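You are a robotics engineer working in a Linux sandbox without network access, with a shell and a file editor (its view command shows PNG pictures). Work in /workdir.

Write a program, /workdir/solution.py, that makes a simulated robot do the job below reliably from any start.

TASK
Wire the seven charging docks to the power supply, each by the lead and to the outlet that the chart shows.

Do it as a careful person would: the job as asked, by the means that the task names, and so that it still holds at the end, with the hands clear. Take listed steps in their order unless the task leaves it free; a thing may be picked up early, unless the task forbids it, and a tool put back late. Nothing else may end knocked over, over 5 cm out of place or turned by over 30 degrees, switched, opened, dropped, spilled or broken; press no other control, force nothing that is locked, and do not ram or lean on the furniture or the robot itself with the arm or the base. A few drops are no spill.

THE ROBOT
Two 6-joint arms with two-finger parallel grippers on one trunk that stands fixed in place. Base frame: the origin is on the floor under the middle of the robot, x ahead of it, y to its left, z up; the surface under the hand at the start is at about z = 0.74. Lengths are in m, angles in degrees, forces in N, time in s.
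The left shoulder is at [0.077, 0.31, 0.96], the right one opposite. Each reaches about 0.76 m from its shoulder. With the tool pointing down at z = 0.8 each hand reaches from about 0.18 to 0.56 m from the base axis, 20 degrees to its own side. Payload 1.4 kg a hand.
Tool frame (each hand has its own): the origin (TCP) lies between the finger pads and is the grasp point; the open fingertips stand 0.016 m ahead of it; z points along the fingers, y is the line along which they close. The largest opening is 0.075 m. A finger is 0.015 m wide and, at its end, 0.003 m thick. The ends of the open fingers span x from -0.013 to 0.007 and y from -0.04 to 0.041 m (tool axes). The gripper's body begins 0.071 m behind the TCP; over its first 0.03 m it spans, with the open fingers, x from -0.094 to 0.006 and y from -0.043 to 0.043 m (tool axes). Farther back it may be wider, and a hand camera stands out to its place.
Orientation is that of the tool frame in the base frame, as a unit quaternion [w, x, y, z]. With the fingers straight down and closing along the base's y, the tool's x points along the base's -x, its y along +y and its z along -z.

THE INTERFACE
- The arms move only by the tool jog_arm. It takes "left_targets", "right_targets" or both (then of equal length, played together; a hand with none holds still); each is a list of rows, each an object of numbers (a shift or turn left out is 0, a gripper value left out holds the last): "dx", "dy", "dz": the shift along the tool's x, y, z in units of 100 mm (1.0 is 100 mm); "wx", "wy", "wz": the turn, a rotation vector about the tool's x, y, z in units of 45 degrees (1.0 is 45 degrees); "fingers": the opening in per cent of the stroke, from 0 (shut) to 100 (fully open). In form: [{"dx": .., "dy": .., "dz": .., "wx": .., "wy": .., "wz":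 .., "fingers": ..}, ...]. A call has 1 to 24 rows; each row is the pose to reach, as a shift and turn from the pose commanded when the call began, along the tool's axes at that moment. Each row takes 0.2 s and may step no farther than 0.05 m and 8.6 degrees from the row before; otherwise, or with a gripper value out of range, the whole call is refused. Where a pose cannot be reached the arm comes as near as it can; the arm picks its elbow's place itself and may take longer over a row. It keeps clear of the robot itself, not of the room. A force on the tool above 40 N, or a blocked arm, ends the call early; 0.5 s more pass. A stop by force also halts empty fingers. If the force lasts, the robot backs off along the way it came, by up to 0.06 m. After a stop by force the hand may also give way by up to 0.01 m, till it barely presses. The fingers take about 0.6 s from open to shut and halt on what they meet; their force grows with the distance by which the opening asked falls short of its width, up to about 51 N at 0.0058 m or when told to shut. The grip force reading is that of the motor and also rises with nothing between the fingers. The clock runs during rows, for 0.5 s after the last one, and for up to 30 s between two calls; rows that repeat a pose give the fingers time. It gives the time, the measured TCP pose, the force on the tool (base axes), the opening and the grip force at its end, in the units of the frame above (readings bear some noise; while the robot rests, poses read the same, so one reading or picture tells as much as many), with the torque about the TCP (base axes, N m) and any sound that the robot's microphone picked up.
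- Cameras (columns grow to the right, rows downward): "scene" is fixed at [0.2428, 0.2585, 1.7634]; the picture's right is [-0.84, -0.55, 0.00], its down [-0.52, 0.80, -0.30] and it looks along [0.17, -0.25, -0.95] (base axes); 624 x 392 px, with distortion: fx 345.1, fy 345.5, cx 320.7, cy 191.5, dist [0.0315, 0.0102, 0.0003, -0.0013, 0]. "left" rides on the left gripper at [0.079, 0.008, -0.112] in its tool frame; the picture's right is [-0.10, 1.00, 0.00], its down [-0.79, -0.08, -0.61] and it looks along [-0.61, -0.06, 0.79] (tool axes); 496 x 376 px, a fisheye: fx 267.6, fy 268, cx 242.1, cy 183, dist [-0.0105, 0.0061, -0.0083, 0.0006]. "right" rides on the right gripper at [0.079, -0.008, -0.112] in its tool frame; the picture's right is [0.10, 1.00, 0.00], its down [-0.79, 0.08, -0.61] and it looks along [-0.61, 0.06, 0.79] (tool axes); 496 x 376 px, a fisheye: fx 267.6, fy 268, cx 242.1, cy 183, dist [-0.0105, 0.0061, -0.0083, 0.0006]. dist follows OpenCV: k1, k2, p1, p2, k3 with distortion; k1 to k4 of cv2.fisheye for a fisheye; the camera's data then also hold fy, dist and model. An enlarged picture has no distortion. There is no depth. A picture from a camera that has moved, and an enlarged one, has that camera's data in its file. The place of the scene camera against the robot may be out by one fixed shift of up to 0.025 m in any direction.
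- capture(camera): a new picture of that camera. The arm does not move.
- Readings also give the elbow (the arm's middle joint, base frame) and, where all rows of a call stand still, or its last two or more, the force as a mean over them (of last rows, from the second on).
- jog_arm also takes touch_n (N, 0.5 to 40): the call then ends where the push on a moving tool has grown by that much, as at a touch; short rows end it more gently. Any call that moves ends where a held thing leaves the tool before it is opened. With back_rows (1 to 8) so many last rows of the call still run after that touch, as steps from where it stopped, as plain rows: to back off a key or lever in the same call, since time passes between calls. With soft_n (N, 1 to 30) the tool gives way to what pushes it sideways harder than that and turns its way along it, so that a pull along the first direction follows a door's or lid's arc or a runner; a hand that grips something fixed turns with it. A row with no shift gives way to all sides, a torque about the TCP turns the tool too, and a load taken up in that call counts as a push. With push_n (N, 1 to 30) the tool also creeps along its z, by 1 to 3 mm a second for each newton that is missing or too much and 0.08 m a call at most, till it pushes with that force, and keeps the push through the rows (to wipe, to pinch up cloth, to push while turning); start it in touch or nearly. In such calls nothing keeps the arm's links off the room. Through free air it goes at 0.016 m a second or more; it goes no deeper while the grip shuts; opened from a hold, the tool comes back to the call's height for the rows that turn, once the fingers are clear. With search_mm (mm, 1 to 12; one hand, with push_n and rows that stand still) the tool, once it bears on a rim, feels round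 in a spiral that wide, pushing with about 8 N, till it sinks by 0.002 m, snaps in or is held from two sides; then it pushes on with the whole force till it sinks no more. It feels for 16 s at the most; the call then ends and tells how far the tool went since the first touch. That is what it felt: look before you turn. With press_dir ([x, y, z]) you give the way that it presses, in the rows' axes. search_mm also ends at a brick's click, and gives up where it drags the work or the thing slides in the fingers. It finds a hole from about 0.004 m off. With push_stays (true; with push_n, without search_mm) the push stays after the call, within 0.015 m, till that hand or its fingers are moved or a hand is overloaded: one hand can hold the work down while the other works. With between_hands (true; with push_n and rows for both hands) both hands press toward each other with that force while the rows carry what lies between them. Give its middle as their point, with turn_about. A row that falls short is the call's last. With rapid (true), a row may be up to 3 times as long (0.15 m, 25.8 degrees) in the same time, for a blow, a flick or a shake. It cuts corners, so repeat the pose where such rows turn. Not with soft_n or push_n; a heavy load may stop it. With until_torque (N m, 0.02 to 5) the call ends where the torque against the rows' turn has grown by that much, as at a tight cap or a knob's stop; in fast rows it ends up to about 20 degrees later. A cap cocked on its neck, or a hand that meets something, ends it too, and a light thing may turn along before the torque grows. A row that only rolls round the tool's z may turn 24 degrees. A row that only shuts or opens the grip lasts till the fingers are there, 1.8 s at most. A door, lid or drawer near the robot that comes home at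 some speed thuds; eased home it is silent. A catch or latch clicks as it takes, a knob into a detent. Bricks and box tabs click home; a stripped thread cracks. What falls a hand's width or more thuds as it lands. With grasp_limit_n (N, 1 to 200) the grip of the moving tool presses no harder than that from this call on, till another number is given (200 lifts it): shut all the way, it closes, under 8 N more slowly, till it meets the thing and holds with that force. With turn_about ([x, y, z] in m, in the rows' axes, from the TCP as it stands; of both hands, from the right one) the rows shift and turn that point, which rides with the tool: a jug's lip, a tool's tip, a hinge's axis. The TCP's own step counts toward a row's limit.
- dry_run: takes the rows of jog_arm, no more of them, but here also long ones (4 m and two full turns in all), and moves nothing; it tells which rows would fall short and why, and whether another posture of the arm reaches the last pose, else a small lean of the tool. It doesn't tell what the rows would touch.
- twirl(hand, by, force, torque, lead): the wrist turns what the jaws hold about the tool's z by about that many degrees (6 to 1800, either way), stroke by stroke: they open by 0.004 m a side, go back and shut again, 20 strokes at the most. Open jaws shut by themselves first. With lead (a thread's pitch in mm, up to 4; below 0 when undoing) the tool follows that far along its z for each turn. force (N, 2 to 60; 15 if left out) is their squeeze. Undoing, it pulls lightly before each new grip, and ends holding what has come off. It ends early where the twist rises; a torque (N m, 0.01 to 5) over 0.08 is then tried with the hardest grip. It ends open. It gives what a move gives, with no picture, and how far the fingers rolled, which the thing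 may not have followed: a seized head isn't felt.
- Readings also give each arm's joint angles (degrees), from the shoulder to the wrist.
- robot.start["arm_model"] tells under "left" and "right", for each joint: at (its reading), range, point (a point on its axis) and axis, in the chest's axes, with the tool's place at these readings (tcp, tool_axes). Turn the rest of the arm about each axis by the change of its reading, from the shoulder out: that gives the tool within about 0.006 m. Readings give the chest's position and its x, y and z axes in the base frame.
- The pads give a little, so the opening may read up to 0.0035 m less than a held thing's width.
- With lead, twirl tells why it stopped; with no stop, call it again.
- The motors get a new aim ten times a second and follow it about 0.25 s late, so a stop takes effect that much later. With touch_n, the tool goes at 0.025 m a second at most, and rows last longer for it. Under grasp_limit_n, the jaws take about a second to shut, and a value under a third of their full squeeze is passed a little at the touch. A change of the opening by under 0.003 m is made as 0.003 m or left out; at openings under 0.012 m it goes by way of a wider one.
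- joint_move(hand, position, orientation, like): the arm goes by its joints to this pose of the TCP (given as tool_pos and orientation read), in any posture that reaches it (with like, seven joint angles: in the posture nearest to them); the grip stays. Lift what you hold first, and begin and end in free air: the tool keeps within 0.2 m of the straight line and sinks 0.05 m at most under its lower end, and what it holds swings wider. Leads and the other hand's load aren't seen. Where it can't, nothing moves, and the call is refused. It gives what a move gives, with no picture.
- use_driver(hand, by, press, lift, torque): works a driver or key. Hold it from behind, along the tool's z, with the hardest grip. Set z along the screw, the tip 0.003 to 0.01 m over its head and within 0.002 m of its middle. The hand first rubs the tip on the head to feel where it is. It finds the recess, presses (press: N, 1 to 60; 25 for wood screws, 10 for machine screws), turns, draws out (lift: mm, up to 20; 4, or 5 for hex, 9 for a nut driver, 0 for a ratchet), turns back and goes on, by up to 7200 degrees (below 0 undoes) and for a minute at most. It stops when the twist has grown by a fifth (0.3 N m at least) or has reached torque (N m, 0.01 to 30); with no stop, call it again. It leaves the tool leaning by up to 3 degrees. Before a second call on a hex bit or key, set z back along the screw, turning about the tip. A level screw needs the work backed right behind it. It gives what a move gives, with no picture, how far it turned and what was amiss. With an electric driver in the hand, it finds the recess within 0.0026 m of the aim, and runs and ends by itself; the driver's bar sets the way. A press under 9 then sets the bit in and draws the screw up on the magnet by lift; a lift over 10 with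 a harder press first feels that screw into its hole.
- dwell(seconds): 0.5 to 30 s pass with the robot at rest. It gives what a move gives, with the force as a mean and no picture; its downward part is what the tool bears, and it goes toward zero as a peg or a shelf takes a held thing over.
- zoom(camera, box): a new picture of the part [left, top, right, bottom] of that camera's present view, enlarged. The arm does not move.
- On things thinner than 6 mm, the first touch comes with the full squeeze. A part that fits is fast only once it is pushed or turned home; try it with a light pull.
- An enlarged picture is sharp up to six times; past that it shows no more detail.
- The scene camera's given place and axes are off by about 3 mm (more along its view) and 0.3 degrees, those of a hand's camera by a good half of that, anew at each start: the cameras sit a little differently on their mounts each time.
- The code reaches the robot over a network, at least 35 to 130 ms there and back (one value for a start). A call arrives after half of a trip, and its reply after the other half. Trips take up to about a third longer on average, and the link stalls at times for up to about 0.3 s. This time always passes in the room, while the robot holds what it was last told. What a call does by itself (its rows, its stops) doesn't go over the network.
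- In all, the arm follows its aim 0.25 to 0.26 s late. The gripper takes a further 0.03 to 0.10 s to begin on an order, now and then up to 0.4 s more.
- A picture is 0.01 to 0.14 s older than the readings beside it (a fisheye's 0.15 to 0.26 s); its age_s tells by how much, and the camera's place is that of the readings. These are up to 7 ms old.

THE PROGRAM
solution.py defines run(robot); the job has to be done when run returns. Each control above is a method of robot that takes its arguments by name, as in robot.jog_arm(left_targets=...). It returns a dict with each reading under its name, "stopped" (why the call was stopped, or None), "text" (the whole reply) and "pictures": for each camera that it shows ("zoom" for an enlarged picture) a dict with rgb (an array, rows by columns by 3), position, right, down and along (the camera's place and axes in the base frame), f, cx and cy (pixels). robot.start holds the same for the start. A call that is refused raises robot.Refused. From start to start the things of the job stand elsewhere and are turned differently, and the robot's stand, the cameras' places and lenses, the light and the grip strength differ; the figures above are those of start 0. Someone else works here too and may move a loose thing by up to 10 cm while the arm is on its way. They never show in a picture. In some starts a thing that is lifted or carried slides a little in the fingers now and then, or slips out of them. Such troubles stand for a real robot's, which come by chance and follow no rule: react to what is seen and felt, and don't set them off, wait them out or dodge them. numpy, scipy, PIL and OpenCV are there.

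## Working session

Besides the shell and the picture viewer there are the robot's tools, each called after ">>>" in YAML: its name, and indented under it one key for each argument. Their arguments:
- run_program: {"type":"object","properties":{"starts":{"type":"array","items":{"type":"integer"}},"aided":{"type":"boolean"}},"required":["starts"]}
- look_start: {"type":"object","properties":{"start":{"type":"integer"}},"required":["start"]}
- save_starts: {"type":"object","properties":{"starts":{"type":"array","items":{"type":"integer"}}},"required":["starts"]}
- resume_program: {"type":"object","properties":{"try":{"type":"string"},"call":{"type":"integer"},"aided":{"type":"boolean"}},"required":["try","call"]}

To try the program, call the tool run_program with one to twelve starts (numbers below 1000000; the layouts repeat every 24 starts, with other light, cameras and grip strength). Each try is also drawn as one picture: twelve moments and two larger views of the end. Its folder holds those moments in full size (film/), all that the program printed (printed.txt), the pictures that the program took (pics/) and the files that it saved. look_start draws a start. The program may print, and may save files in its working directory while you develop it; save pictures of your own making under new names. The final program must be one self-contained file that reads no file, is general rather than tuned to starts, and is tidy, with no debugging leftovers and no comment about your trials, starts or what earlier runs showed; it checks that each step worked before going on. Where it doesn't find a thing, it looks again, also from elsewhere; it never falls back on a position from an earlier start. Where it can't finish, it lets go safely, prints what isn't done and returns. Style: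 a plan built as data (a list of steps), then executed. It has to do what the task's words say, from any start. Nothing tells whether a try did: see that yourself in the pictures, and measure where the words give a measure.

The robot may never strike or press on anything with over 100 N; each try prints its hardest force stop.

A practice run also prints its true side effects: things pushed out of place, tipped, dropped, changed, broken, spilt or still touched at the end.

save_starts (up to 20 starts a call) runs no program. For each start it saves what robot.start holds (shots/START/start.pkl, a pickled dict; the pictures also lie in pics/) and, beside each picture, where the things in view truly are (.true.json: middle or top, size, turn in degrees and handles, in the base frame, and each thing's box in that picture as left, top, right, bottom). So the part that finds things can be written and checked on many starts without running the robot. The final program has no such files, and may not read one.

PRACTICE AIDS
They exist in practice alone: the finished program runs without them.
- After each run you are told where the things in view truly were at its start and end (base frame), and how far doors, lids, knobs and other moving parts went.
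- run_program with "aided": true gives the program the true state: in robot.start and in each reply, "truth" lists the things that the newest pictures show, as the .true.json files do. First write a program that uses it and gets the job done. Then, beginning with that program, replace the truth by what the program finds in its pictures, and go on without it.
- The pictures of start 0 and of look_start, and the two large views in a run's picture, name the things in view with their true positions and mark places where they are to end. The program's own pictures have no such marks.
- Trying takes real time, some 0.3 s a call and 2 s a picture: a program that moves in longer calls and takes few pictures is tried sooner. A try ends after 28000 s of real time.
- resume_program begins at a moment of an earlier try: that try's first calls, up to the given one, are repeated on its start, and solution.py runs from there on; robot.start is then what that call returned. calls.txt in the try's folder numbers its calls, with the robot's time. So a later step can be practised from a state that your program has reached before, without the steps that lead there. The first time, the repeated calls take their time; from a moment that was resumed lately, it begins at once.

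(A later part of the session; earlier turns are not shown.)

```bash
cd /workdir; cat src/g_job.py; cat dev/tail_rec.py; cat dev/sum.sh dev/seg.sh dev/vw.py dev/end.py
```

```text
# ------------------------------------------------------------------------------------ the job

LEADS = {socket: colour for outlet, colour, dock in CHART for socket in (f"outlet {outlet}", f"{dock} dock")}

# A way to take a plug: to "insert" it at once, to "move" it first, or to "tug" it by its cable.
# The place is what the fingers close on, and the hold is that place in the tool frame.
Grip = collections.namedtuple("Grip", "cost purpose plug arm place hold")


class Job:
    """Knows where the plugs lie and which are in, and carries out the plan's steps."""

    def __init__(self, robot):
        self.arms = {name: Arm(robot, name) for name in ("left", "right")}
        self.arms["left"].partner, self.arms["right"].partner = self.arms["right"], self.arms["left"]
        self.ready = []  # the arms that know where the station is
        self.lying = {colour: [] for colour in COLOURS}  # loose plugs, the last seen at the end
        self.plugged = set()
        self.tried = []  # the grips made since the last plug went in
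        self.attempted = set()  # the sockets that a plug has been brought to
        self.overview = None

    def use(self, arm):
        """Gets the other arm out of this one's way."""
        park(arm.partner)
        return arm

    def nearest_arm(self, y):
        if not self.ready:
            raise Trouble("neither hand has found the station")
        return min(self.ready, key=lambda arm: abs(apply(arm.base, [0, arm.side * 0.31, 0])[1] - y))

    def loose_ends(self, colour):
        return 2 - sum(LEADS[socket] == colour for socket in self.plugged)

    # Finding plugs.

    def loose_plugs(self, view, colour, area):
        """The plugs of a lead that a picture shows lying in an area, not those in sockets."""
        eye = view.camera[:3, 3]
        homes = [seated(socket)[:3, 3] for socket in self.plugged if LEADS[socket] == colour]
        found = [(merit, plug) for merit, plug in find_plugs(view, colour, area)
                 if all(np.linalg.norm(np.cross(home - eye, unit(plug[:3, 3] - eye))) > 11 * MM for home in homes)]
        return [plug for rank, (merit, plug) in enumerate(found[:self.loose_ends(colour)]) if rank == 0 or merit > 1.35]

    def survey(self, y, colours, arm, x=-215 * MM, tilt=0.0):
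        """Looks down on the table round y and notes the loose plugs of these colours there."""
        spots = [(hand, tool_pose([x, y * share, 160 * MM], tilt))
                 for share in (1, 0.8, 0.6) for hand in (arm, self.nearest_arm(y))]
        arm, spot = next(((hand, spot) for hand, spot in spots if hand.reaches(spot)), (None, None))
        if arm is None:
            return []
        self.use(arm).move(spot, pace=45 * MM, opening=STROKE)
        area = (x - 85 * MM, 65 * MM, max(y - 170 * MM, -385 * MM), min(y + 170 * MM, 425 * MM))
        self.overview = arm.look([(depth, side, TABLE) for depth in area[:2] for side in area[2:]])
        seen = []
        for colour in colours:
            found = self.loose_plugs(self.overview, colour, area)
            others = [plug for plug in self.lying[colour] if all(distance(plug, new) > 25 * MM for new in found)]
            self.lying[colour] = (others + found)[-2:]
            seen += found
        say("survey", arm.name, round(y * 1000), *[c + show(p) for c in colours for p in self.lying[c] if any(p is q for q in seen)])
        return seen

    def find(self, colour, toward):
        """Looks for the loose plugs of a lead: where they were last, then all over the table."""
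        known = [plug[1, 3] for plug in self.lying[colour]] or [toward]
        hint = np.mean([y for y in known if abs(y - known[-1]) < 120 * MM])
        places = [hint] + sorted(np.arange(-300, 301, 120) * MM, key=lambda y: abs(y - hint))
        stances = ((-215 * MM, 0), (-140 * MM, 12 * DEG))
        for y, stance in itertools.product(places, stances):
            seen = self.survey(y, [colour], self.nearest_arm(toward), *stance)
            if seen:
                return seen
        raise Trouble(f"no loose {colour} plug is in sight")

    def inspect(self, arm, colour, plug):
        """Looks down on a plug and its cable from close by. Returns the plugs there and the picture."""
        heading = (heading_of(plug) + np.pi / 2) % np.pi - np.pi / 2
        spots = ((hand, tool_pose(plug[:3, 3] + turn([0, 0, heading * share]) @ [-back * MM, 0, 125 * MM],
                                  tilt * DEG, heading * share))
                 for share in (1, 0.5, 0) for hand in (arm, self.nearest_arm(plug[1, 3]))
                 for back, tilt in ((40, 0), (25, 10), (0, 0), (60, 20), (100, 20)))
        arm, spot = next(((hand, spot) for hand, spot in spots
                          if clearance(spot, self.plugged) > 10 * MM and hand.reaches(spot)), (None, None))
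        if arm is None:
            return [plug], self.overview
        self.use(arm).move(spot, pace=40 * MM, opening=STROKE)
        view = arm.look(np.vstack([box_round(plug[:3, 3], [45 * MM, 65 * MM, 0]), apply(plug, [-120 * MM, 0, 0])]))
        x, y = plug[:2, 3]
        return self.loose_plugs(view, colour, (x - 50 * MM, x + 50 * MM, y - 60 * MM, y + 60 * MM)), view

    # Choosing how to take a plug and where to put it.

    def can_grasp(self, arm, place, hold):
        tools = [shifted(tool_for(place, hold), UP * rise * MM) for rise in (0, 75, 20, 40)]
        return all(clearance(tool, self.plugged) > 1 * MM for tool in tools) and all(map(arm.reaches, tools[:2]))

    def body_grips(self, view, colour, plug, socket):
        """Ways to take a plug by its body, dearer the more other things lie on it or beside it."""
        own, others = lead_masks(view, colour)
        leads = np.maximum(own, others)
        straight = {(arm, tilt): 0.04 * (not can_insert(arm, socket, holding(tilt * DEG), 58 * DEG))
                    for arm in self.ready for tilt in (30, 36, 22, 43) if socket}
        for behind, reverse in itertools.product((4, 1, 7, -3, -7), (False, True)):
            xs = (np.arange(-9, 12) - behind) * (1 - 2 * reverse)
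            near, wide = (max(share_of(view, leads, plug, xs, side * np.arange(10, far)) for side in (-1, 1))
                          for far in (15, 23))
            crowding = (1.3 * share_of(view, others, plug, xs, range(-6, 7), 3) + 0.5 * max(0, wide - 0.45)
                        + 0.4 * share_of(view, others, plug, range(-14, 20), range(-6, 7), 3))
            for arm, tilt, shallow in itertools.product(self.ready, (30, 36, 22, 43, 12, 3), (False, True)):
                hold = holding(tilt * DEG, behind * MM, 3.5 * MM * shallow, reverse)
                cost = (crowding + (0.04 + 0.15 * near if shallow else 0.35 * near) + 0.002 * abs(behind - 4)
                        + 0.002 * abs(tilt - 30) + 0.3 * reverse)
                yield Grip(cost + 0.2, "move", plug, arm, plug, hold)
                if (arm, tilt) in straight and behind > 0 and not reverse:
                    yield Grip(cost + straight[arm, tilt], "insert", plug, arm, plug, hold)

    def cable_grips(self, view, colour, plug):
        """Ways to take a plug's cable where it lies bare on the table."""
        own, others = lead_masks(view, colour)
        leads, beside = np.maximum(own, others), np.r_[-12:-4, 5:13]
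        tugs = sum(grip.purpose == "tug" for grip in self.tried)
        for frame in trace_cable(view, colour, plug, 125 * MM)[5:-1]:
            place = shifted(frame, UP * (TABLE + CABLE - frame[2, 3]))
            cost = (0.27 + 0.08 * tugs + 0.6 * (1 - share_of(view, own, frame, range(-9, 10), [0]))
                    + share_of(view, leads, frame, range(-10, 17), beside) + 0.7 * distance(place, plug) - 0.035)
            for arm, tilt, reverse in itertools.product(self.ready, (3, 20), (False, True)):
                yield Grip(cost + 0.002 * tilt + 0.2 * reverse, "tug", plug, arm, place, holding(tilt * DEG, 0, 0, reverse))

    def choose(self, view, colour, plugs, toward, socket, sure=True):
        """The cheapest grip that an arm can make; plugs that are not surely seen are only tugged."""
        def price(grip):
            gaps = np.array([distance(tool_for(grip.place, grip.hold), tool_for(old.place, old.hold)) for old in self.tried])
            return (grip.cost + 0.5 * np.linalg.norm(grip.plug[:3, 3] - toward)
                    + 0.02 * (grip.arm is not self.nearest_arm(toward[1] if grip.purpose == "insert" else grip.plug[1, 3]))
                    + np.sum(0.03 * np.exp(-(gaps / (3 * MM)) ** 2) + 0.13 * np.exp(-(gaps / (14 * MM)) ** 2)))

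        grips = [grip for plug in plugs for grip in self.cable_grips(view, colour, plug)]
        grips += [grip for plug in plugs if sure for grip in self.body_grips(view, colour, plug, socket)]
        for grip in sorted(grips, key=price):
            if self.can_grasp(grip.arm, grip.place, grip.hold):
                if grip.purpose != "insert" or can_insert(grip.arm, socket, grip.hold):
                    return grip
        raise Trouble(f"no hand can get at the {colour} plug")

    def free_spot(self, arm, plug, hold, wish, socket):
        """A bare place near wish for a held plug, from where it can be taken to its socket."""
        taken = np.any([mask for _, mask in colour_layers(self.overview).values()], axis=0).astype(np.float32)
        room = np.stack(np.broadcast_arrays(np.arange(-24, 27, 3)[:, None], np.arange(-18, 19, 2), 0), axis=-1) * MM
        plugs = np.array([other[:3, 3] for others in self.lying.values() for other in others] + [plug[:3, 3]])
        options = []
        for x, y, heading in itertools.product(range(-155, -45, 15), range(-320, 321, 10), (0, -30, 30, -60, 60, -90, 90)):
            spot = plug_pose(x * MM, y * MM, TABLE + RADIUS, heading * DEG)
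            if np.linalg.norm(plugs - spot[:3, 3], axis=1).min() > 30 * MM:
                pixels = self.overview.project(apply(spot, room))
                crowd = sample(taken, pixels).mean() + 0.1 * (1 - self.overview.inside(pixels).mean())
                options.append((np.linalg.norm(spot[:2, 3] - wish) + 0.5 * crowd + 0.08 * abs(heading * DEG), spot))
        takers = [(other, holding(tilt * DEG)) for other in self.ready for tilt in (30, 36)
                  if socket is None or can_insert(other, socket, holding(tilt * DEG))]
        fallback = None
        for _, spot in sorted(options, key=lambda option: option[0])[:1500]:
            if self.can_grasp(arm, spot, hold):
                if any(self.can_grasp(other, shifted(spot, [0, -other.side * 20 * MM, 0]), grip) for other, grip in takers):
                    return spot
                fallback = spot if fallback is None else fallback
        if fallback is None:
            raise Trouble("there is no place to lay the plug down")
        return fallback

    def note_move(self, colour, plug, spot=None):
        """Notes that a plug is gone from its place, and where it lies now."""
        self.lying[colour] = [other for other in self.lying[colour] if distance(other, plug) > 20 * MM]
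        self.lying[colour] += [] if spot is None else [spot]

    def take(self, colour, plugs, toward, landing, socket=None):
        """Picks up one of these plugs, or only tugs it free. Returns the grip; None after a tug.

        A lead that lies under a wired one, or out at the side, is drawn out to landing.
        """
        wired = {LEADS[other] for other in self.plugged}
        astray = colour not in wired and (is_overlaid(self.overview, colour, plugs, wired)
                                          or any(abs(plug[1, 3]) > 340 * MM for plug in plugs))
        rough = min(plugs, key=lambda plug: np.linalg.norm(plug[:3, 3] - toward)
                    + 0.06 * sum(distance(old.plug, plug) < 20 * MM for old in self.tried))
        seen, view = self.inspect(self.nearest_arm((rough[1, 3] + toward[1]) / 2), colour, rough)
        grip = self.choose(view, colour, seen or [rough], toward, socket, bool(seen))
        say("choice", grip.purpose, grip.arm.name, "%.2f" % grip.cost, show(grip.plug), len(seen), "place", show(grip.place), "hold", show(tool_pose([0, 0, 0], TILT) @ grip.hold))
        self.tried.append(grip)
        arm, plug = self.use(grip.arm), grip.plug
        if grip.purpose == "tug":
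            hold = grip.hold @ pose(position=[distance(grip.place, plug), 0, RADIUS - CABLE])
            spot = self.free_spot(arm, plug, hold, [min(plug[0, 3] - 40 * MM, CLEAR), plug[1, 3]], socket)
            say("tug", colour, show(spot))
            grasp_cable(arm, colour, grip.place, grip.hold)
            self.note_move(colour, plug, spot)
            tug(arm, colour, hold, spot)
            return None
        hold = grasp(arm, colour, plug, grip.hold, view.camera[:3, 3] - plug[:3, 3])
        arm.move(backed_off(arm, arm.tool, 12 * MM, 20 * MM), backed_off(arm, arm.tool, 40 * MM, 36 * MM), pace=10 * MM)
        hold, view = check_hold(arm, colour, hold)
        draped = share_of(view, lead_masks(view, colour)[1], arm.tool @ hold, range(-12, 14), range(-5, 6), 6) > 0.06
        fit = (grip.purpose == "insert" and not draped and is_firm(arm, hold, 1 * MM)
               and can_insert(arm, socket, hold, 36 * DEG, 4 * MM))
        say("fit", fit, "draped", draped)
        self.note_move(colour, plug)
        if astray and is_firm(arm, hold):
            say("draw out", landing * 1000)
            self.lying[colour] = [plug_pose(*landing, TABLE + RADIUS, 0)]
            draw_out(arm, colour, landing, toward[1])
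        return grip._replace(hold=hold, purpose="insert" if fit else "move")

    def put(self, colour, grip, wish, socket=None):
        spot = self.free_spot(grip.arm, grip.plug, grip.hold, wish, socket)
        say("put", colour, show(spot))
        self.lying[colour].append(spot)
        lay_down(grip.arm, colour, grip.hold, spot)

    # The steps of the plan.

    def get_bearings(self, hand):
        """Learns where the station is for one hand, and where the plugs lie on its side."""
        arm = self.use(self.arms[hand])
        calibrate(arm)
        if arm not in self.ready:
            self.ready.append(arm)
        for y in (70 * MM, 230 * MM):
            self.survey(arm.side * y, COLOURS, arm)

    def move_aside(self, colour, *spots):
        """Lays the loose plugs of a lead near these spots (mm), which are listed from left to right."""
        spots = np.array(spots) * MM
        for _ in range(len(spots) + 2):
            plugs = self.find(colour, spots[0, 1])
            gaps = np.array([np.linalg.norm(spots - plug[:2, 3], axis=1) for plug in plugs])
            strays = [plug for plug, gap in zip(plugs, gaps) if gap.min() > 35 * MM]
            if not strays:
                return
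            plug = max(strays, key=lambda plug: plug[1, 3])
            spot = spots[np.argmax(gaps.min(axis=0) > 25 * MM)]
            grip = self.take(colour, [plug], np.r_[spot, TABLE], spots[0])
            if grip:
                self.put(colour, grip, spot)

    def connect(self, socket):
        """Puts a loose plug of the right lead into a socket."""
        colour, mouth = LEADS[socket], SOCKETS[socket]
        if socket in self.attempted:
            self.attempted.remove(socket)
            short = self.shortfalls({socket})[socket]
            if short is not None:
                return self.reseat(socket, short)
        mate = next(other for other in LEADS if LEADS[other] == colour and other != socket)
        span = SOCKETS[mate][1] - mouth[1]
        landing = np.array([-120 * MM, np.clip(SOCKETS[mate][1] + np.sign(span) * 30 * MM, -220 * MM, 220 * MM)])
        for _ in range(6):
            grip = self.take(colour, self.find(colour, mouth[1]), mouth, landing, socket)
            if grip and grip.purpose == "insert":
                break
            if grip:
                self.put(colour, grip, (grip.arm.tool @ grip.hold)[:2, 3], socket)
        else:
            raise Trouble(f"the {colour} plug cannot be brought to {socket}")
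        low, high = sorted((grip.arm.tool[1, 3], mouth[1]))
        if abs(span) < 100 * MM and any(low < plug[1, 3] < high for other, plugs in self.lying.items()
                                        for plug in plugs if other != colour and self.loose_ends(other)):
            say("swing")
            swing_over(grip.arm, colour, mouth[1], (220 if mate in self.plugged else 150) * MM)
        self.attempted.add(socket)
        insert(grip.arm, colour, socket, grip.hold)
        self.attempted.remove(socket)
        self.plugged.add(socket)
        self.tried.clear()
        let_go(grip.arm)

    def shortfalls(self, sockets):
        """How far the plug in each of these sockets stands out, as seen from above; None if absent."""
        readings, empty = collections.defaultdict(list), set()
        for y in np.array([200, 70, -70, -200, -270, -135, 0, 135, 270]) * MM:
            near = {socket for socket in self.plugged | sockets if abs(SOCKETS[socket][1] - y) < 135 * MM}
            if all(readings[socket] for socket in near & sockets - empty):
                continue
            arm = self.use(self.nearest_arm(y))
            spots = [tool_pose([x * MM, y, 203 * MM], tilt * DEG) for x in (-5, -35, -65) for tilt in (15, 22)]
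            arm.move(next(filter(arm.reaches, spots), spots[-1]), pace=45 * MM, opening=STROKE)
            view = arm.look(box_round([20 * MM, y, 27 * MM], [60 * MM, 150 * MM, 35 * MM]))
            for socket, short in standing_out(view, near).items():
                leads = np.maximum(*lead_masks(view, LEADS[socket]))
                if short is not None:
                    readings[socket].append(short)
                elif share_of(view, leads, seated(socket), range(-10, 6), range(-4, 5)) < 0.4:
                    empty.add(socket)
        say("shortfalls", {s: np.round(np.array(r) * 1000, 1).tolist() for s, r in sorted(readings.items())}, empty)
        return {socket: np.mean(readings[socket]) if readings[socket] else None if socket in empty else 3 * MM
                for socket in sockets}

    def reseat(self, socket, short):
        """Grips a plug that has crept out of its socket and pushes it home again."""
        options = [(arm, holding(tilt * DEG)) for tilt in (30, 36, 22) for arm in self.ready]
        arm, hold = next(((arm, hold) for arm, hold in options if can_insert(arm, socket, hold)), options[0])
        self.use(arm).move(shifted(tool_for(seated(socket), hold), [-40 * MM, 0, 110 * MM]), pace=40 * MM)
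        hold = grasp(arm, LEADS[socket], seated(socket, short), hold)
        if is_firm(arm, hold):
            push_home(arm, hold, SOCKETS[socket])
        self.plugged.add(socket)
        let_go(arm)

    def check_all(self):
        """Looks at every socket, and mends what is not right."""
        for last in (False, False, False, True):
            shorts = self.shortfalls(set(SOCKETS))
            self.plugged = {socket for socket, short in shorts.items() if short is not None}
            faults = [socket for socket in SOCKETS if socket not in self.plugged or abs(shorts[socket]) > 2 * MM]
            if not faults:
                return
            if last:
                raise Trouble("these may not be right: " + ", ".join(faults))
            for socket in faults:
                self.carry_out(("reseat", socket, shorts[socket]) if socket in self.plugged else ("connect", socket), 2)

    def finish(self):
        for arm in self.arms.values():
            park(arm)

    def carry_out(self, step, attempts):
        """Carries out a step, freeing the hands after each miss. Returns why it failed, or None."""
        for _ in range(attempts):
            say("=====", step[0], step[1:])
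            try:
                return getattr(self, step[0])(*step[1:])
            except (Trouble, self.arms["left"].robot.Refused) as trouble:
                say("TROUBLE", trouble)
                reason = str(trouble)
                for arm in self.ready:
                    free_hand(arm)
        return reason


def standing_out(view, sockets):
    """How far the plugs in these sockets stand out, measured against each other; None if unseen."""
    slack = np.r_[6 * MM, 4 * MM, 0.3 * MM, 1e-6, 2 * DEG, 2 * DEG]
    fits = {socket: max((fit_plug(view, LEADS[socket], seated(socket, short), slack, 6 * MM) for short in (0, 6 * MM)),
                        key=lambda fit: fit[1]) for socket in sockets}
    seen = [socket for socket in sockets if fits[socket][1] > 0.45]
    shorts = dict.fromkeys(sockets)
    if seen:
        homes = np.array([seated(socket)[:3, 3] for socket in seen])
        pixels = view.project([fits[socket][0][:3, 3] for socket in seen])
        fit_camera(view, homes, pixels, view.camera, np.r_[[2 * MM] * 3, [0.4 * DEG] * 3], 0.6)
        for socket, home, pixel in zip(seen, homes, pixels):
            shorts[socket] = home[0] - view.on_plane(pixel, 2, home[2])[0]
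    return shorts


def make_plan():
    """The steps, each as the name of one of Job's methods and its arguments.

    The order keeps finished loops off the leads that still wait, and fills each outlet before
    the cable of the dock above it comes to hang in the way.
    """
    outlet = {colour: ("connect", f"outlet {number}") for number, colour, _ in CHART}
    dock = {colour: ("connect", f"{name} dock") for _, colour, name in CHART}
    return [("get_bearings", "left"), ("get_bearings", "right"),
            outlet["white"], ("move_aside", "white", (-150, -35)),
            outlet["orange"], dock["orange"], outlet["purple"], dock["purple"], outlet["yellow"], dock["yellow"],
            ("move_aside", "green", (-135, 125), (-135, 80)),
            outlet["blue"], dock["blue"], outlet["red"], dock["red"], outlet["green"], dock["green"],
            dock["white"], ("check_all",), ("finish",)]


def run(robot):
    job = Job(robot)
    for step in make_plan():
        trouble = job.carry_out(step, 1 if step[0] == "check_all" else 5)
        if trouble:
            print("not done:", *step, "-", trouble)




# ---- development recorder
import pickle as _pickle, time as _time, traceback as _tb
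np.set_printoptions(suppress=True, precision=2, linewidth=170)
_LOG = {"calls": [], "views": []}
class _Rec:
    def __init__(s, robot):
        s.r = robot; s.start = robot.start; s.Refused = robot.Refused
    def __getattr__(s, n):
        def f(**k):
            t = _time.time()
            r = getattr(s.r, n)(**k)
            _LOG["calls"].append((n, k, {a: b for a, b in r.items() if a != "pictures"}, _time.time() - t))
            return r
        return f
_look = Arm.look
def _rec_look(self, *a, **k):
    v = _look(self, *a, **k)
    import sys
    d = dict(hand=self.name, camera0=v.camera.copy(), tool=self.tool, focal=v.focal, centre=v.centre, n=len(_LOG["calls"]), width=self.width,
             tag="/".join(sys._getframe(i).f_code.co_name for i in (3, 2, 1)), view=v)
    for old in _LOG["views"][-8:-7]:
        if "view" in old: old["camera"] = old.pop("view").camera
    _LOG["views"].append(d)
    return v
Arm.look = _rec_look
def say(*a):
    print(f"[c{len(_LOG['calls'])} v{len(_LOG['views']) - 1}]", *a)
_run = run
def run(robot):
    global MODE
    MODE = MODE[int(round(robot.start["left_tool_pos"][0] * 1e4)) % len(MODE)]
    print("MODE", MODE)
    t = _time.time()
    try:
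        _run(_Rec(robot))
    finally:
        for d in _LOG["views"]:
            if "view" in d: d["camera"] = d.pop("view").camera
        _pickle.dump(_LOG, open("log.pkl", "wb"))
        print("real time", round(_time.time() - t), "in calls", round(sum(c[3] for c in _LOG["calls"])))
def show(p):
    return "(%.1f %.1f %.1f h%.1f p%.1f)" % (*(p[:3, 3] * 1000), heading_of(p) / DEG, pitch_of(p) / DEG)
#!/bin/bash
# condensed story of a run
for d in /workdir/runs/$1*; do echo "## $(basename $d) $(grep MODE $d/printed.txt)"; 
python3 - $d/printed.txt <<'P'
import sys,re
out=[];cur=None
for l in open(sys.argv[1]):
    m=re.match(r"\[c(\d+) v(-?\d+)\] (.*)",l)
    if not m:
        if l.startswith('not done') or 'Error' in l: out.append('\n  '+l.strip())
        continue
    c,v,t=m.groups()
    if t.startswith('====='):
        n=t.split()[1]; a=re.sub(r"[()',]",'',' '.join(t.split()[2:])).replace('outlet ','o').replace(' dock','')
        if n in('get_bearings','finish'): continue
        cur=' %s%s@%s'%({'connect':'','make_room':'room:','move_aside':'aside:'}.get(n,n+':'),a[:12],v)
        if n!='make_room': out.append(cur); cur=None
    else:
        k=None
        if t.startswith('TROUBLE'): k='[v%s %s]'%(v,t[8:].replace('the ','').replace(' plug','')[:40])
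        elif t.startswith('put'): k='+put'
        elif t.startswith('socket'): k='.'
        elif t.startswith('tug'): k='+tug'
        elif t.startswith('draw out'): k='+DRAW'
        elif t.startswith('swing'): k='~'
        elif t.startswith('too wide'): k='+wide'
        elif 'pop' in t: k='+POP'
        if k:
            if cur: out.append(cur); cur=None
            out.append(k)
print(''.join(out)[:int(2500)])
P
done
#!/bin/bash
# seg.sh run from to : printed lines between view numbers
awk -v a=$2 -v b=$3 '{ if (match($0,/ v-?[0-9]+\]/)) { v=substr($0,RSTART+2,RLENGTH-3)+0; if (v>=a && v<=b) print } }' /workdir/runs/$1/printed.txt | grep -v "stop: stopped in row . (.* hand): the arm was blocked;" | sed 's/  */ /g' | cut -c1-${4:-170}
exec(open('/workdir/dev/off.py').read())
ims=[]
for a in sys.argv[2:]:
    if 'start' in a: r=Run(a); continue
    im=cv2.imread(r.files[int(a)])[::-1,::-1].copy()
    cv2.putText(im,r.dir.split('/')[-1]+' v'+a+' '+r.views[int(a)]['tag'].split('/')[-1],(5,15),0,0.5,(0,255,255),1); ims.append(im)
mont(ims,'/workdir/v/a.png',int(sys.argv[1]),rot=False)
"""the middle two check views of each try of a run"""
__name__='x'
exec(open('/workdir/dev/off.py').read())
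ims=[]
for d in sorted(glob.glob('/workdir/runs/'+sys.argv[1]+'_*')):
    r=Run(d.split('/')[-1]); ks=[k for k,v in enumerate(r.views) if 'shortfalls' in v['tag']][-4:]
    for k in ks:
        im=cv2.imread(r.files[k])[::-1,::-1].copy(); cv2.putText(im,d.split('/')[-1]+' v%d'%k,(5,15),0,0.5,(0,255,255),1); ims.append(im)
mont(ims,'/workdir/v/a.png',4,rot=False)
```

```bash
cd /workdir; dev/sum.sh 017; dev/seg.sh 017_start14 76 100
```

```text
## 017_start11 MODE A
 o4@19. aside:white -150 -@25+put+put+put o6@37. pager@43. o5@49. battery@55. o7@61~. mister@67~. aside:green -135 1@73+put+tug+put o3@85~. scrubber@91. o1@97~. radio@103. o2@109. torch@115+tug. scanner@124[v138 no loose white is in sight] scanner@138[v152 no loose white is in sight] scanner@152[v166 no loose white is in sight] scanner@166+tug+put+put. check_all:@183
## 017_start14 MODE A
 o4@19~. aside:white -150 -@25+put o6@30. pager@36. o5@42+DRAW. battery@48+put. o7@58+DRAW. mister@64. aside:green -135 1@70+DRAW+put o3@75~. scrubber@81~.....[v91 blue does not go into scrubber dock] scrubber@91. o1@104+put~. radio@114. o2@120+put. torch@130. scanner@136. check_all:@142
## 017_start18 MODE A
 o4@19~. aside:white -150 -@25+put+put+put o6@37. pager@43. o5@49. battery@55. o7@61+DRAW. mister@67. aside:green -135 1@73+DRAW+put+put+put o3@86~. scrubber@92~. o1@98~. radio@104. o2@110. torch@116+put+put+tug[v127 green lead is snagged] torch@127. scanner@133. check_all:@139
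## 017_start9 MODE A
 o4@15. aside:white -150 -@21+put+put+put o6@33. pager@39. o5@45. battery@51. o7@57~. mister@63~. aside:green -135 1@69+DRAW+put o3@74~. scrubber@80~. o1@86. radio@92. o2@98. torch@104+tug. scanner@113. check_all:@120
[c394 v76] survey left 234 blue(-7.9 215.5 -19.0 h-31.1 p-7.5) blue(19.0 253.1 -18.8 h-29.3 p-7.2)
[c396 v77] choice insert left 0.00 (-6.9 215.4 -19.9 h-35.6 p-1.8) 2 place (-6.9 215.4 -19.9 h-35.6 p-1.8) hold (12.0 0.0 -11.0 h0.0 p0.0)
[c399 v78] hover (-5.4 211.0 -17.4 h-35.7 p0.5) 1.00 (-7.5 212.9 -15.5 h-36.0 p-1.5) 1.00 (-12.0 216.8 -11.4 h-36.5 p-5.4) 0.72 (-5.9 211.5 -16.9 h-35.8 p0.1) 1.00
[c402 v78] down -0.9 [-2.04 0.49 -0.91]
[c403 v78] grip 0.0137
[c405 v79] held (13.7 2.1 -9.8 h-0.5 p2.6) 0.65 heel [-11.2 -2.16 -6.56] expected [-9.4 0. -6.72] w 0.0137
[c405 v79] fit True draped False
[c405 v79] swing
[c406 v79] haul (-49.9 241.7 70.1 h-36.0 p-1.5) strain 0.3 0.0137
[c407 v79] haul (-46.8 191.7 89.5 h-27.3 p-1.0) strain 0.4 0.0137
[c408 v79] haul (-46.9 140.0 101.6 h-18.2 p-1.1) strain 0.1 0.0137
[c409 v79] haul (-45.0 90.8 120.5 h-8.8 p-0.4) strain 0.1 0.0137
[c410 v79] haul (-42.4 39.9 139.5 h-0.1 p0.1) strain 0.1 0.0137
[c411 v79] haul (-58.2 37.7 80.2 h0.5 p-2.4) strain 0.2 0.0137
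[c412 v79] haul (-57.7 38.7 40.1 h0.7 p-2.5) strain 0.2 0.0137
[c413 v79] haul (-59.0 37.3 -0.6 h0.4 p-2.5) strain 0.1 0.0137
[c416 v81] held (13.6 1.9 -9.7 h-0.3 p2.8) 0.63 heel [-11.13 -2. -6.6 ] expected [-11.2 -2.16 -6.56] w 0.0137
[c416 v81] socket True [-0. 1.4 1.1] tip [-12.32 -1.16 -1.76] bias [-0.04 0.01 -0.27 -0.05 -0. 0.04] elbow 90
[c421 v81] near [-2.55 -0.13 0.07]
[c422 v81] poke [ 5.51 -0.17 -1.21]
[c423 v81] push (4, 4) [ 7.72 0.19 -0.01] 0.0137 
[c424 v81] push (8, 11, 11) [11.06 0.33 1.25] 0.0137 
[c425 v81] push (11, 15, 18, 20, 20) [12.16 -0.05 0.15] 0.0137 
[c427 v81] push (12, 18, 23, 26, 26) [16.36 0.34 0.58] 0.0137 snap
[c431 v81] ===== connect ('scrubber dock',)
[c433 v82] survey left 253 blue(-29.2 195.9 -19.1 h15.6 p-8.1)
[c435 v83] choice insert right 0.03 (-28.1 195.2 -20.2 h21.2 p-2.5) 1 place (-28.1 195.2 -20.2 h21.2 p-2.5) hold (12.1 0.0 -14.1 h0.0 p-13.0)
[c440 v84] hover (-21.9 197.3 -14.3 h20.9 p1.2) 1.00 (-24.2 196.3 -13.2 h21.0 p0.0) 1.00 (-28.9 194.2 -11.0 h21.3 p-2.3) 0.96 (-23.0 196.8 -13.8 h20.9 p0.8) 1.00
[c444 v84] down 1.9 [ 0.04 -0.06 1.95]
[c445 v84] grip 0.0137
[c447 v85] held (12.4 1.6 -15.8 h0.4 p-11.8) 0.63 heel [-9.15 -1.55 -2.98] expected [-8.13 0. -2.85] w 0.0137
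[c447 v85] fit True draped False
[c447 v85] swing
[c448 v85] haul (-71.1 178.5 69.6 h21.0 p13.2) strain 0.4 0.0137
[c449 v85] haul (-64.8 134.5 105.4 h15.6 p10.1) strain 0.1 0.0137
[c450 v85] haul (-56.1 88.3 138.7 h10.3 p6.4) strain 0.3 0.0137
[c451 v85] haul (-50.0 44.8 174.9 h5.2 p3.6) strain 0.3 0.0137
[c452 v85] haul (-43.6 -0.6 210.7 h0.0 p-0.1) strain 0.3 0.0137
[c453 v85] haul (-22.2 -0.7 170.6 h-0.3 p4.1) strain 0.3 0.0137
[c454 v85] haul (-2.9 -0.3 128.1 h-0.2 p7.9) strain 0.3 0.0137
[c455 v85] haul (16.0 -2.1 83.5 h-0.4 p11.6) strain 0.3 0.0137
[c456 v85] haul (16.2 -0.0 60.1 h-0.4 p11.9) strain 0.3 0.0137
[c459 v87] held (13.4 1.4 -15.5 h0.2 p-11.1) 0.65 heel [-10.14 -1.35 -3.4 ] expected [-9.15 -1.55 -2.98] w 0.0137
[c459 v87] socket True [-0. -0.97 1.29] tip [-13.5 1.09 -1.72] bias [ 0.05 0.03 -0.42 -0.18 0.36 -0. ] elbow 89
[c462 v87] near [-4.03 0.43 0.41]
[c463 v87] poke [6.72 0.26 0.4 ]
[c464 v87] push (4, 4) [ 9.37 -0.78 2.78] 0.0137 
[c465 v87] push (8, 11, 11) [11.05 -1.64 4.68] 0.0137 
[c466 v87] push (11, 15, 18, 20, 20) [13.63 -3.18 6.41] 0.0137 
[c467 v87] push (0, 0) [-6.28 0.66 -4.91] 0.0137 
[c469 v88] held (13.4 1.3 -15.5 h0.1 p-11.2) 0.67 heel [-10.1 -1.33 -3.41] expected [-10.14 -1.35 -3.4 ] w 0.0137
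[c469 v88] socket True [ 0. -1.12 0.42] tip [-14.11 0.12 -0.72] bias [ 0. -0.05 -0.29 -0.32 0.22 -0.06] elbow 88
[c472 v88] near [-4.92 -0.04 0.16]
[c473 v88] poke [ 6.34 -0.74 0.53]
[c474 v88] push (4, 4) [ 9.07 -1.59 3.25] 0.0137 
[c475 v88] push (8, 11, 11) [10.98 -2.55 4.27] 0.0137 
[c476 v88] push (11, 15, 18, 20, 20) [13.62 -3.88 5.69] 0.0137 
[c477 v88] push (0, 0) [-3.63 -2.32 -3.4 ] 0.0137 
[c479 v89] held (13.3 1.3 -15.4 h0.1 p-11.2) 0.67 heel [-10.03 -1.32 -3.43] expected [-10.1 -1.33 -3.41] w 0.0137
[c479 v89] socket True [-0. -0.84 3.07] tip [-15.27 -0.56 -3.24] bias [ 0.01 0.02 -0.34 -0.26 0.16 -0.1 ] elbow 88
[c485 v89] near [-4.84 -0.02 -0.25]
[c486 v89] poke [ 6.49 -1.69 0.04]
[c487 v89] push (4, 4) [ 9.16 -2.31 3.7 ] 0.0137 
[c488 v89] push (8, 11, 11) [11.19 -3.29 4.97] 0.0137 
[c489 v89] push (11, 15, 18, 20, 20) [13.85 -4.58 6.67] 0.0137 
[c490 v89] push (0, 0) [-2.49 -0.7 -3.86] 0.0137 
[c492 v90] held (13.1 1.3 -15.4 h0.1 p-11.3) 0.67 heel [-9.85 -1.31 -3.49] expected [-10.03 -1.32 -3.43] w 0.0137
[c492 v90] socket True [-0. 0.91 1.23] tip [-14.35 -1.88 -1.08] bias [ 0.05 0.06 -0.32 -0.25 0.43 0.04] elbow 88
[c496 v90] near [-5.34 -0.07 -0.5 ]
[c497 v90] poke [ 5.06 -1.2 -0.94]
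[c498 v90] push (4, 4) [ 8.96 -1.78 2.57] 0.0137 
[c499 v90] push (8, 11, 11) [10.89 -3.25 3.79] 0.0137 
[c500 v90] push (11, 15, 18, 20, 20) [13.32 -4.4 5.05] 0.0137 
[c501 v90] push (0, 0) [-5.35 -0.25 -5.37] 0.0137 
[c503 v91] held (13.2 1.3 -15.4 h0.1 p-11.3) 0.67 heel [-9.95 -1.32 -3.45] expected [-9.85 -1.31 -3.49] w 0.0137
[c503 v91] socket True [ 0. -2.99 1.11] tip [-15.44 0.28 -2.16] bias [ 0.05 0.14 -0.47 0.12 0.29 0.09] elbow 88
[c510 v91] near [-4.42 0.09 -0.02]
[c511 v91] poke [ 7.17 0.5 -0.36]
[c512 v91] push (4, 4) [ 9.21 -0.44 1.21] 0.0137 
[c513 v91] push (8, 11, 11) [10.95 -1.66 2.24] 0.0137 
[c514 v91] push (11, 15, 18, 20, 20) [13.57 -3.08 3.96] 0.0137 
[c515 v91] push (12, 18, 23, 26, 26) [10.71 -0.59 1.66] 0.0137 
[c517 v91] push (0, 0) [-10.68 -7.74 -16.54] 0.0137 
[c518 v91] TROUBLE the blue plug does not go into scrubber dock
[c523 v91] ===== connect ('scrubber dock',)
[c527 v92] shortfalls {'outlet 3': [-0.1], 'outlet 4': [-0.1], 'outlet 5': [0.2], 'scrubber dock': []} {'scrubber dock'}
[c529 v93] survey left 253
[c531 v94] survey left 253
[c533 v95] survey left 300
[c535 v96] survey left 300
[c537 v97] survey left 180
[c539 v98] survey left 180
[c542 v99] survey right 60 blue(-78.2 -1.0 -18.8 h-35.5 p-8.0)
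[c544 v100] choice insert right 0.14 (-77.8 -2.7 -19.4 h-35.9 p-5.9) 1 place (-77.8 -2.7 -19.4 h-35.9 p-5.9) hold (15.0 0.0 -14.5 h0.0 p0.0)
```

```bash
cd /workdir; dev/seg.sh 017_start18 108 140
```

```text
[c592 v108] held (15.5 1.8 -10.9 h0.0 p2.8) 0.63 heel [-12.93 -1.78 -5.35] expected [-10.81 0. -6.13] w 0.0136
[c592 v108] fit True draped False
[c593 v108] haul (-57.9 247.7 79.4 h18.5 p-1.4) strain 0.1 0.0136
[c594 v108] haul (-22.8 214.3 78.1 h9.5 p-2.1) strain 0.4 0.0136
[c595 v108] haul (13.8 177.5 79.8 h0.1 p-2.9) strain 0.2 0.0136
[c596 v108] haul (16.1 178.1 57.0 h-0.2 p-2.7) strain 0.2 0.0136
[c599 v110] held (16.5 1.9 -11.4 h-0.1 p3.7) 0.63 heel [-14.03 -1.95 -4.58] expected [-12.93 -1.78 -5.35] w 0.0136
[c599 v110] socket True [ 0. 0.38 -0.14] tip [-12.61 -0.7 -1.1 ] bias [-0.04 0.21 -0.78 0.16 0.18 -0.04] elbow 83
[c601 v110] near [-5.45 -0.41 -0.31]
[c602 v110] poke [ 7.16 -2.18 -0.02]
[c603 v110] push (4, 4) [ 9.04 -0.17 -0. ] 0.0136 
[c604 v110] push (8, 11, 11) [12.51 -0.26 0.79] 0.0136 
[c605 v110] push (11, 15, 18, 20, 20) [18.25 -0.29 2.3 ] 0.0136 
[c606 v110] push (12, 18, 23, 26, 26) [18.56 0.33 1.44] 0.0136 snap
[c610 v110] ===== connect ('outlet 2',)
[c612 v111] survey left 107 green(-146.0 120.8 -19.9 h16.0 p-7.9) green(-134.7 89.9 -19.7 h-9.3 p-9.7)
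[c614 v112] choice insert left 0.00 (-140.6 119.1 -20.1 h16.5 p-2.2) 2 place (-140.6 119.1 -20.1 h16.5 p-2.2) hold (12.0 0.0 -11.0 h0.0 p0.0)
[c617 v113] hover (-141.2 120.8 -18.2 h17.1 p0.4) 1.00 (-144.0 120.2 -16.3 h16.8 p-1.6) 1.00 (-149.4 118.9 -12.2 h16.4 p-5.6) 0.72 (-142.0 120.6 -17.7 h17.0 p-0.1) 1.00
[c619 v113] down 0.9 [ 0.89 -0.7 0.91]
[c620 v113] grip 0.0133
[c622 v114] held (11.9 2.1 -10.9 h-0.1 p2.3) 0.63 heel [-9.3 -2.13 -5.63] expected [-8.78 0. -5.64] w 0.0133
[c622 v114] fit True draped False
[c623 v114] haul (-175.5 109.3 80.2 h17.1 p-0.2) strain 0.2 0.0133
[c624 v114] haul (-116.8 93.8 79.5 h8.8 p-1.3) strain 0.1 0.0133
[c625 v114] haul (-57.2 78.2 79.1 h0.1 p-2.2) strain 0.1 0.0133
[c626 v114] haul (-56.9 75.8 40.3 h0.1 p-2.4) strain 0.3 0.0133
[c627 v114] haul (-56.0 81.2 -1.1 h0.2 p-2.3) strain 0.1 0.0133
[c630 v116] held (11.4 2.1 -10.6 h-0.2 p2.1) 0.65 heel [-8.8 -2.08 -5.9 ] expected [-9.3 -2.13 -5.63] w 0.0133
[c630 v116] socket True [0. 0.42 0.55] tip [-12.44 -1.29 0.36] bias [ 0.11 -0.12 -0.26 -0.14 0.14 -0.07] elbow 93
[c631 v116] near [-4.82 -0.13 0.33]
[c632 v116] poke [ 4.95 -0. -0.61]
[c633 v116] push (4, 4) [ 6.27 -0.38 -0.19] 0.0133 
[c634 v116] push (8, 11, 11) [10.45 -0.96 0.58] 0.0133 
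[c635 v116] push (11, 15, 18, 20, 20) [16.26 -1.05 1.26] 0.0133 
[c636 v116] push (12, 18, 23, 26, 26) [15.96 0.03 0.58] 0.0133 snap
[c640 v116] ===== connect ('torch dock',)
[c642 v117] survey left 90 green(-57.3 19.0 -18.4 h-53.0 p-1.9)
[c644 v118] choice insert left 0.07 (-47.2 13.5 -19.2 h-51.7 p-2.5) 1 place (-47.2 13.5 -19.2 h-51.7 p-2.5) hold (9.0 0.0 -11.0 h0.0 p0.0)
[c647 v119] hover (-48.7 10.9 -17.3 h-51.6 p-3.3) 0.96 (-50.7 14.2 -14.5 h-51.9 p-6.0) 0.94 (-53.3 18.5 -10.8 h-52.3 p-9.2) 0.91 (-50.0 13.1 -15.4 h-51.8 p-5.3) 0.96
[c655 v119] down 3.8 [ 2.83 -2.98 1.8 ]
[c656 v119] grip 0.0133
[c658 v120] held (2.5 2.0 -11.6 h0.2 p1.1) 0.8 heel [ 0.2 -2. -5.28] expected [-2.22 0. -4.53] w 0.0133
[c658 v120] fit False draped True
[c658 v120] put green (-50.0 60.0 -17.5 h0.0 p0.0)
[c659 v120] haul (-43.8 52.1 19.5 h-1.2 p-1.8) strain 1.3 0.0133
[c660 v120] haul (-40.0 58.5 -3.5 h-0.1 p-1.1) strain 0.9 0.0133
[c667 v121] survey left 75 green(-60.1 27.7 -18.4 h-49.0 p-4.7)
[c669 v122] choice insert left 0.08 (-54.9 27.4 -19.0 h-50.8 p-4.3) 1 place (-54.9 27.4 -19.0 h-50.8 p-4.3) hold (9.0 0.0 -14.5 h0.0 p0.0)
[c672 v123] hover (-58.0 24.6 -17.5 h-50.4 p-5.1) 0.97 (-59.8 27.4 -14.8 h-50.9 p-7.5) 0.96 (-62.6 31.6 -10.8 h-51.5 p-10.9) 0.91 (-59.0 26.2 -16.0 h-50.7 p-6.6) 0.96
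[c678 v123] down 5.4 [ 3.46 -3.88 2.28]
[c679 v123] grip 0.0133
[c681 v124] held (5.3 2.2 -15.6 h2.7 p4.1) 0.78 heel [-2.64 -2.07 -1.07] expected [-0.23 0. 0.01] w 0.0133
[c681 v124] fit False draped True
[c681 v124] put green (-65.0 100.0 -17.5 h0.0 p0.0)
[c682 v124] haul (-56.7 93.7 25.1 h-3.2 p-4.1) strain 0.4 0.0133
[c683 v124] haul (-58.2 100.9 -1.8 h-2.3 p-4.5) strain 0.3 0.0133
[c690 v125] survey left 80 green(-71.9 94.4 -16.7 h-15.1 p3.2)
[c692 v126] choice tug left 0.27 (-70.3 94.4 -16.0 h-15.9 p5.4) 1 place (-113.3 105.5 -22.7 h-14.2 p0.0) hold (5.7 0.0 -9.4 h0.0 p27.0)
[c692 v126] tug green (-125.0 130.0 -17.5 h0.0 p0.0)
[c695 v127] cable -1.0 0.74
[c698 v127] down 2.6 [-0.89 1.49 2.5 ]
[c699 v127] grip 0.0055
[c700 v127] haul (-131.9 104.5 -12.9 h-14.4 p-25.9) strain 3.0 0.0055
[c701 v127] haul (-134.7 109.8 -11.7 h-2.0 p-20.9) strain 6.6 0.0055
[c702 v127] TROUBLE the green lead is snagged
[c706 v127] ===== connect ('torch dock',)
[c708 v128] survey left 95 green(-79.9 100.9 -19.2 h-4.3 p-8.4)
[c710 v129] choice insert left 0.10 (-75.2 100.9 -18.7 h-5.6 p-4.9) 1 place (-75.2 100.9 -18.7 h-5.6 p-4.9) hold (9.0 0.0 -14.5 h0.0 p0.0)
[c713 v130] hover (-75.1 103.0 -17.3 h4.4 p-3.1) 0.91 (-80.6 104.0 -13.1 h2.7 p-5.6) 0.90 (-86.9 105.2 -8.2 h0.7 p-8.1) 0.74 (-73.9 102.8 -18.3 h5.6 p-1.3) 0.91
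[c716 v130] down -0.1 [-3.61 2.02 -0.09]
[c717 v130] grip 0.0133
[c719 v131] held (15.7 2.2 -13.0 h0.3 p3.6) 0.58 heel [-13.13 -2.09 -3.06] expected [-8.93 0. -3.14] w 0.0133
[c719 v131] fit True draped False
[c720 v131] haul (-126.0 99.6 80.5 h5.6 p-2.1) strain 0.3 0.0133
[c721 v131] haul (-90.5 140.9 81.7 h4.4 p-2.6) strain 0.2 0.0133
[c722 v131] haul (-60.3 185.6 78.0 h2.8 p-3.3) strain 0.3 0.0133
[c723 v131] haul (-21.2 225.4 81.0 h1.0 p-3.4) strain 0.1 0.0133
[c724 v131] haul (15.0 269.2 82.6 h-0.4 p-3.5) strain 0.1 0.0133
[c725 v131] haul (14.6 266.6 56.8 h-0.4 p-3.9) strain 0.4 0.0133
[c728 v133] held (16.2 2.1 -13.2 h0.3 p3.5) 0.59 heel [-13.63 -2. -2.82] expected [-13.13 -2.09 -3.06] w 0.0133
[c728 v133] socket True [ 0. 0.29 -0.42] tip [-10.01 -0.05 1.1 ] bias [-0.01 -0.18 -0.16 -0.1 0.17 -0.1 ] elbow 89
[c730 v133] near [-2.79 -0.27 -0.04]
[c731 v133] poke [ 5.86 -0.51 0.4 ]
[c732 v133] push (4, 4) [ 8.25 -0.89 1.03] 0.0133 
[c733 v133] push (8, 11, 11) [13.15 0.38 0.64] 0.0133 
[c734 v133] push (11, 15, 18, 20, 20) [12.64 0.14 0.23] 0.0133 
[c736 v133] push (12, 18, 23, 26, 26) [17.15 0.14 1.06] 0.0133 snap
[c740 v133] ===== connect ('scanner dock',)
[c742 v134] survey left -45 white(-132.9 -87.7 -18.5 h-53.4 p-2.3)
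[c746 v135] choice insert left 0.01 (-133.6 -84.6 -17.2 h-54.4 p-1.5) 1 place (-133.6 -84.6 -17.2 h-54.4 p-1.5) hold (12.0 0.0 -11.0 h0.0 p0.0)
[c750 v136] hover (-130.4 -88.7 -15.3 h-54.4 p0.1) 1.00 (-132.1 -86.0 -13.1 h-54.6 p-2.1) 0.98 (-135.6 -80.5 -8.6 h-55.0 p-6.1) 0.69 (-130.5 -88.6 -15.2 h-54.4 p0.1) 1.00
[c754 v136] down 0.0 [-0.98 0.56 0.04]
[c755 v136] grip 0.0133
[c757 v137] held (16.1 1.9 -11.3 h-1.1 p4.7) 0.54 heel [-13.72 -2.13 -4.48] expected [-8.48 0. -5.9 ] w 0.0133
[c757 v137] fit True draped False
[c758 v137] haul (-162.3 -41.6 81.0 h-54.8 p-2.1) strain 0.2 0.0133
[c759 v137] haul (-103.0 -0.7 81.6 h-36.1 p-2.8) strain 0.1 0.0133
[c760 v137] haul (-42.2 45.1 80.4 h-17.5 p-3.8) strain 0.3 0.0133
[c761 v137] haul (14.1 87.8 80.5 h0.7 p-5.0) strain 0.4 0.0133
[c762 v137] haul (13.2 85.6 57.2 h1.2 p-4.8) strain 0.5 0.0133
[c765 v139] held (16.9 1.9 -11.8 h-0.6 p4.3) 0.69 heel [-14.42 -2.1 -3.98] expected [-13.72 -2.13 -4.48] w 0.0133
[c765 v139] socket True [0. 0.13 1.61] tip [-12.96 0.82 -3.35] bias [-0.04 -0.35 0.21 -0.5 0.28 -0.07] elbow 64
[c768 v139] near [-5.54 -0.11 0.57]
[c769 v139] poke [ 5.81 0.9 -1.93]
[c770 v139] push (4, 4) [ 9.15 -0.51 -0.68] 0.0133 
[c771 v139] push (8, 11, 11) [12.44 -0.59 0.54] 0.0133 
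[c772 v139] push (11, 15, 18, 20, 20) [14.3 -0.06 0.04] 0.0133 
[c774 v139] stop: stopped in row 9 (left hand): the force on the tool passed its limit at 40 N (the readings are from after the stop); the commanded pose is now the measu
[c774 v139] push (12, 18, 23, 26, 26) [17.25 -0.16 -0.73] 0.0133 snap
[c778 v139] ===== check_all ()
```

```bash
cd /workdir; python3 dev/vw.py 4 017_start14 86 87 88 91 017_start18 117 118 122 126; dev/seg.sh 017_start14 100 104
```

```text
[c544 v100] choice insert right 0.14 (-77.8 -2.7 -19.4 h-35.9 p-5.9) 1 place (-77.8 -2.7 -19.4 h-35.9 p-5.9) hold (15.0 0.0 -14.5 h0.0 p0.0)
[c547 v101] hover (-76.3 -3.3 -17.0 h-35.8 p-6.7) 1.00 (-78.7 -1.8 -14.7 h-35.6 p-8.5) 1.00 (-82.1 0.4 -11.5 h-35.4 p-11.1) 0.96 (-77.9 -2.3 -15.4 h-35.6 p-8.1) 1.00
[c554 v101] down 2.4 [1.17 0.3 0.53]
[c555 v101] grip 0.0137
[c557 v102] held (11.1 1.3 -14.9 h0.3 p-0.1) 0.67 heel [-8.33 -1.25 -1.93] expected [-11.18 0. -1.73] w 0.0137
[c557 v102] fit True draped False
[c558 v102] haul (-121.5 24.9 81.8 h-36.1 p-5.2) strain 0.3 0.0137
[c559 v102] haul (-73.6 16.4 82.0 h-24.3 p-3.8) strain 0.2 0.0137
[c560 v102] haul (-25.9 7.1 85.4 h-12.2 p-1.7) strain 0.1 0.0137
[c561 v102] haul (20.0 -1.1 85.2 h-0.3 p0.2) strain 0.2 0.0137
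[c562 v102] haul (16.2 0.3 58.4 h0.1 p-0.2) strain 0.3 0.0137
[c565 v104] held (10.2 1.3 -14.5 h0.1 p-0.7) 0.67 heel [-7.38 -1.24 -2.4 ] expected [-8.33 -1.25 -1.93] w 0.0137
[c565 v104] socket True [-0. -0.43 0.87] tip [-15.11 -0.67 -0.33] bias [-0.06 0.14 -0.5 -0.01 0.07 0.11] elbow 70
[c567 v104] near [-1.73 0.17 0.24]
[c568 v104] poke [6.78 0.21 0.19]
[c569 v104] push (4, 4) [ 7.78 -0.04 1.23] 0.0137 
[c570 v104] push (8, 11, 11) [12.48 -0.74 0.87] 0.0137 
[c571 v104] push (11, 15, 18, 20, 20) [13.08 0.15 0.05] 0.0137 
[c573 v104] push (12, 18, 23, 26, 26) [17.24 0.04 0.3 ] 0.0137 snap
[c577 v104] ===== connect ('outlet 1',)
```

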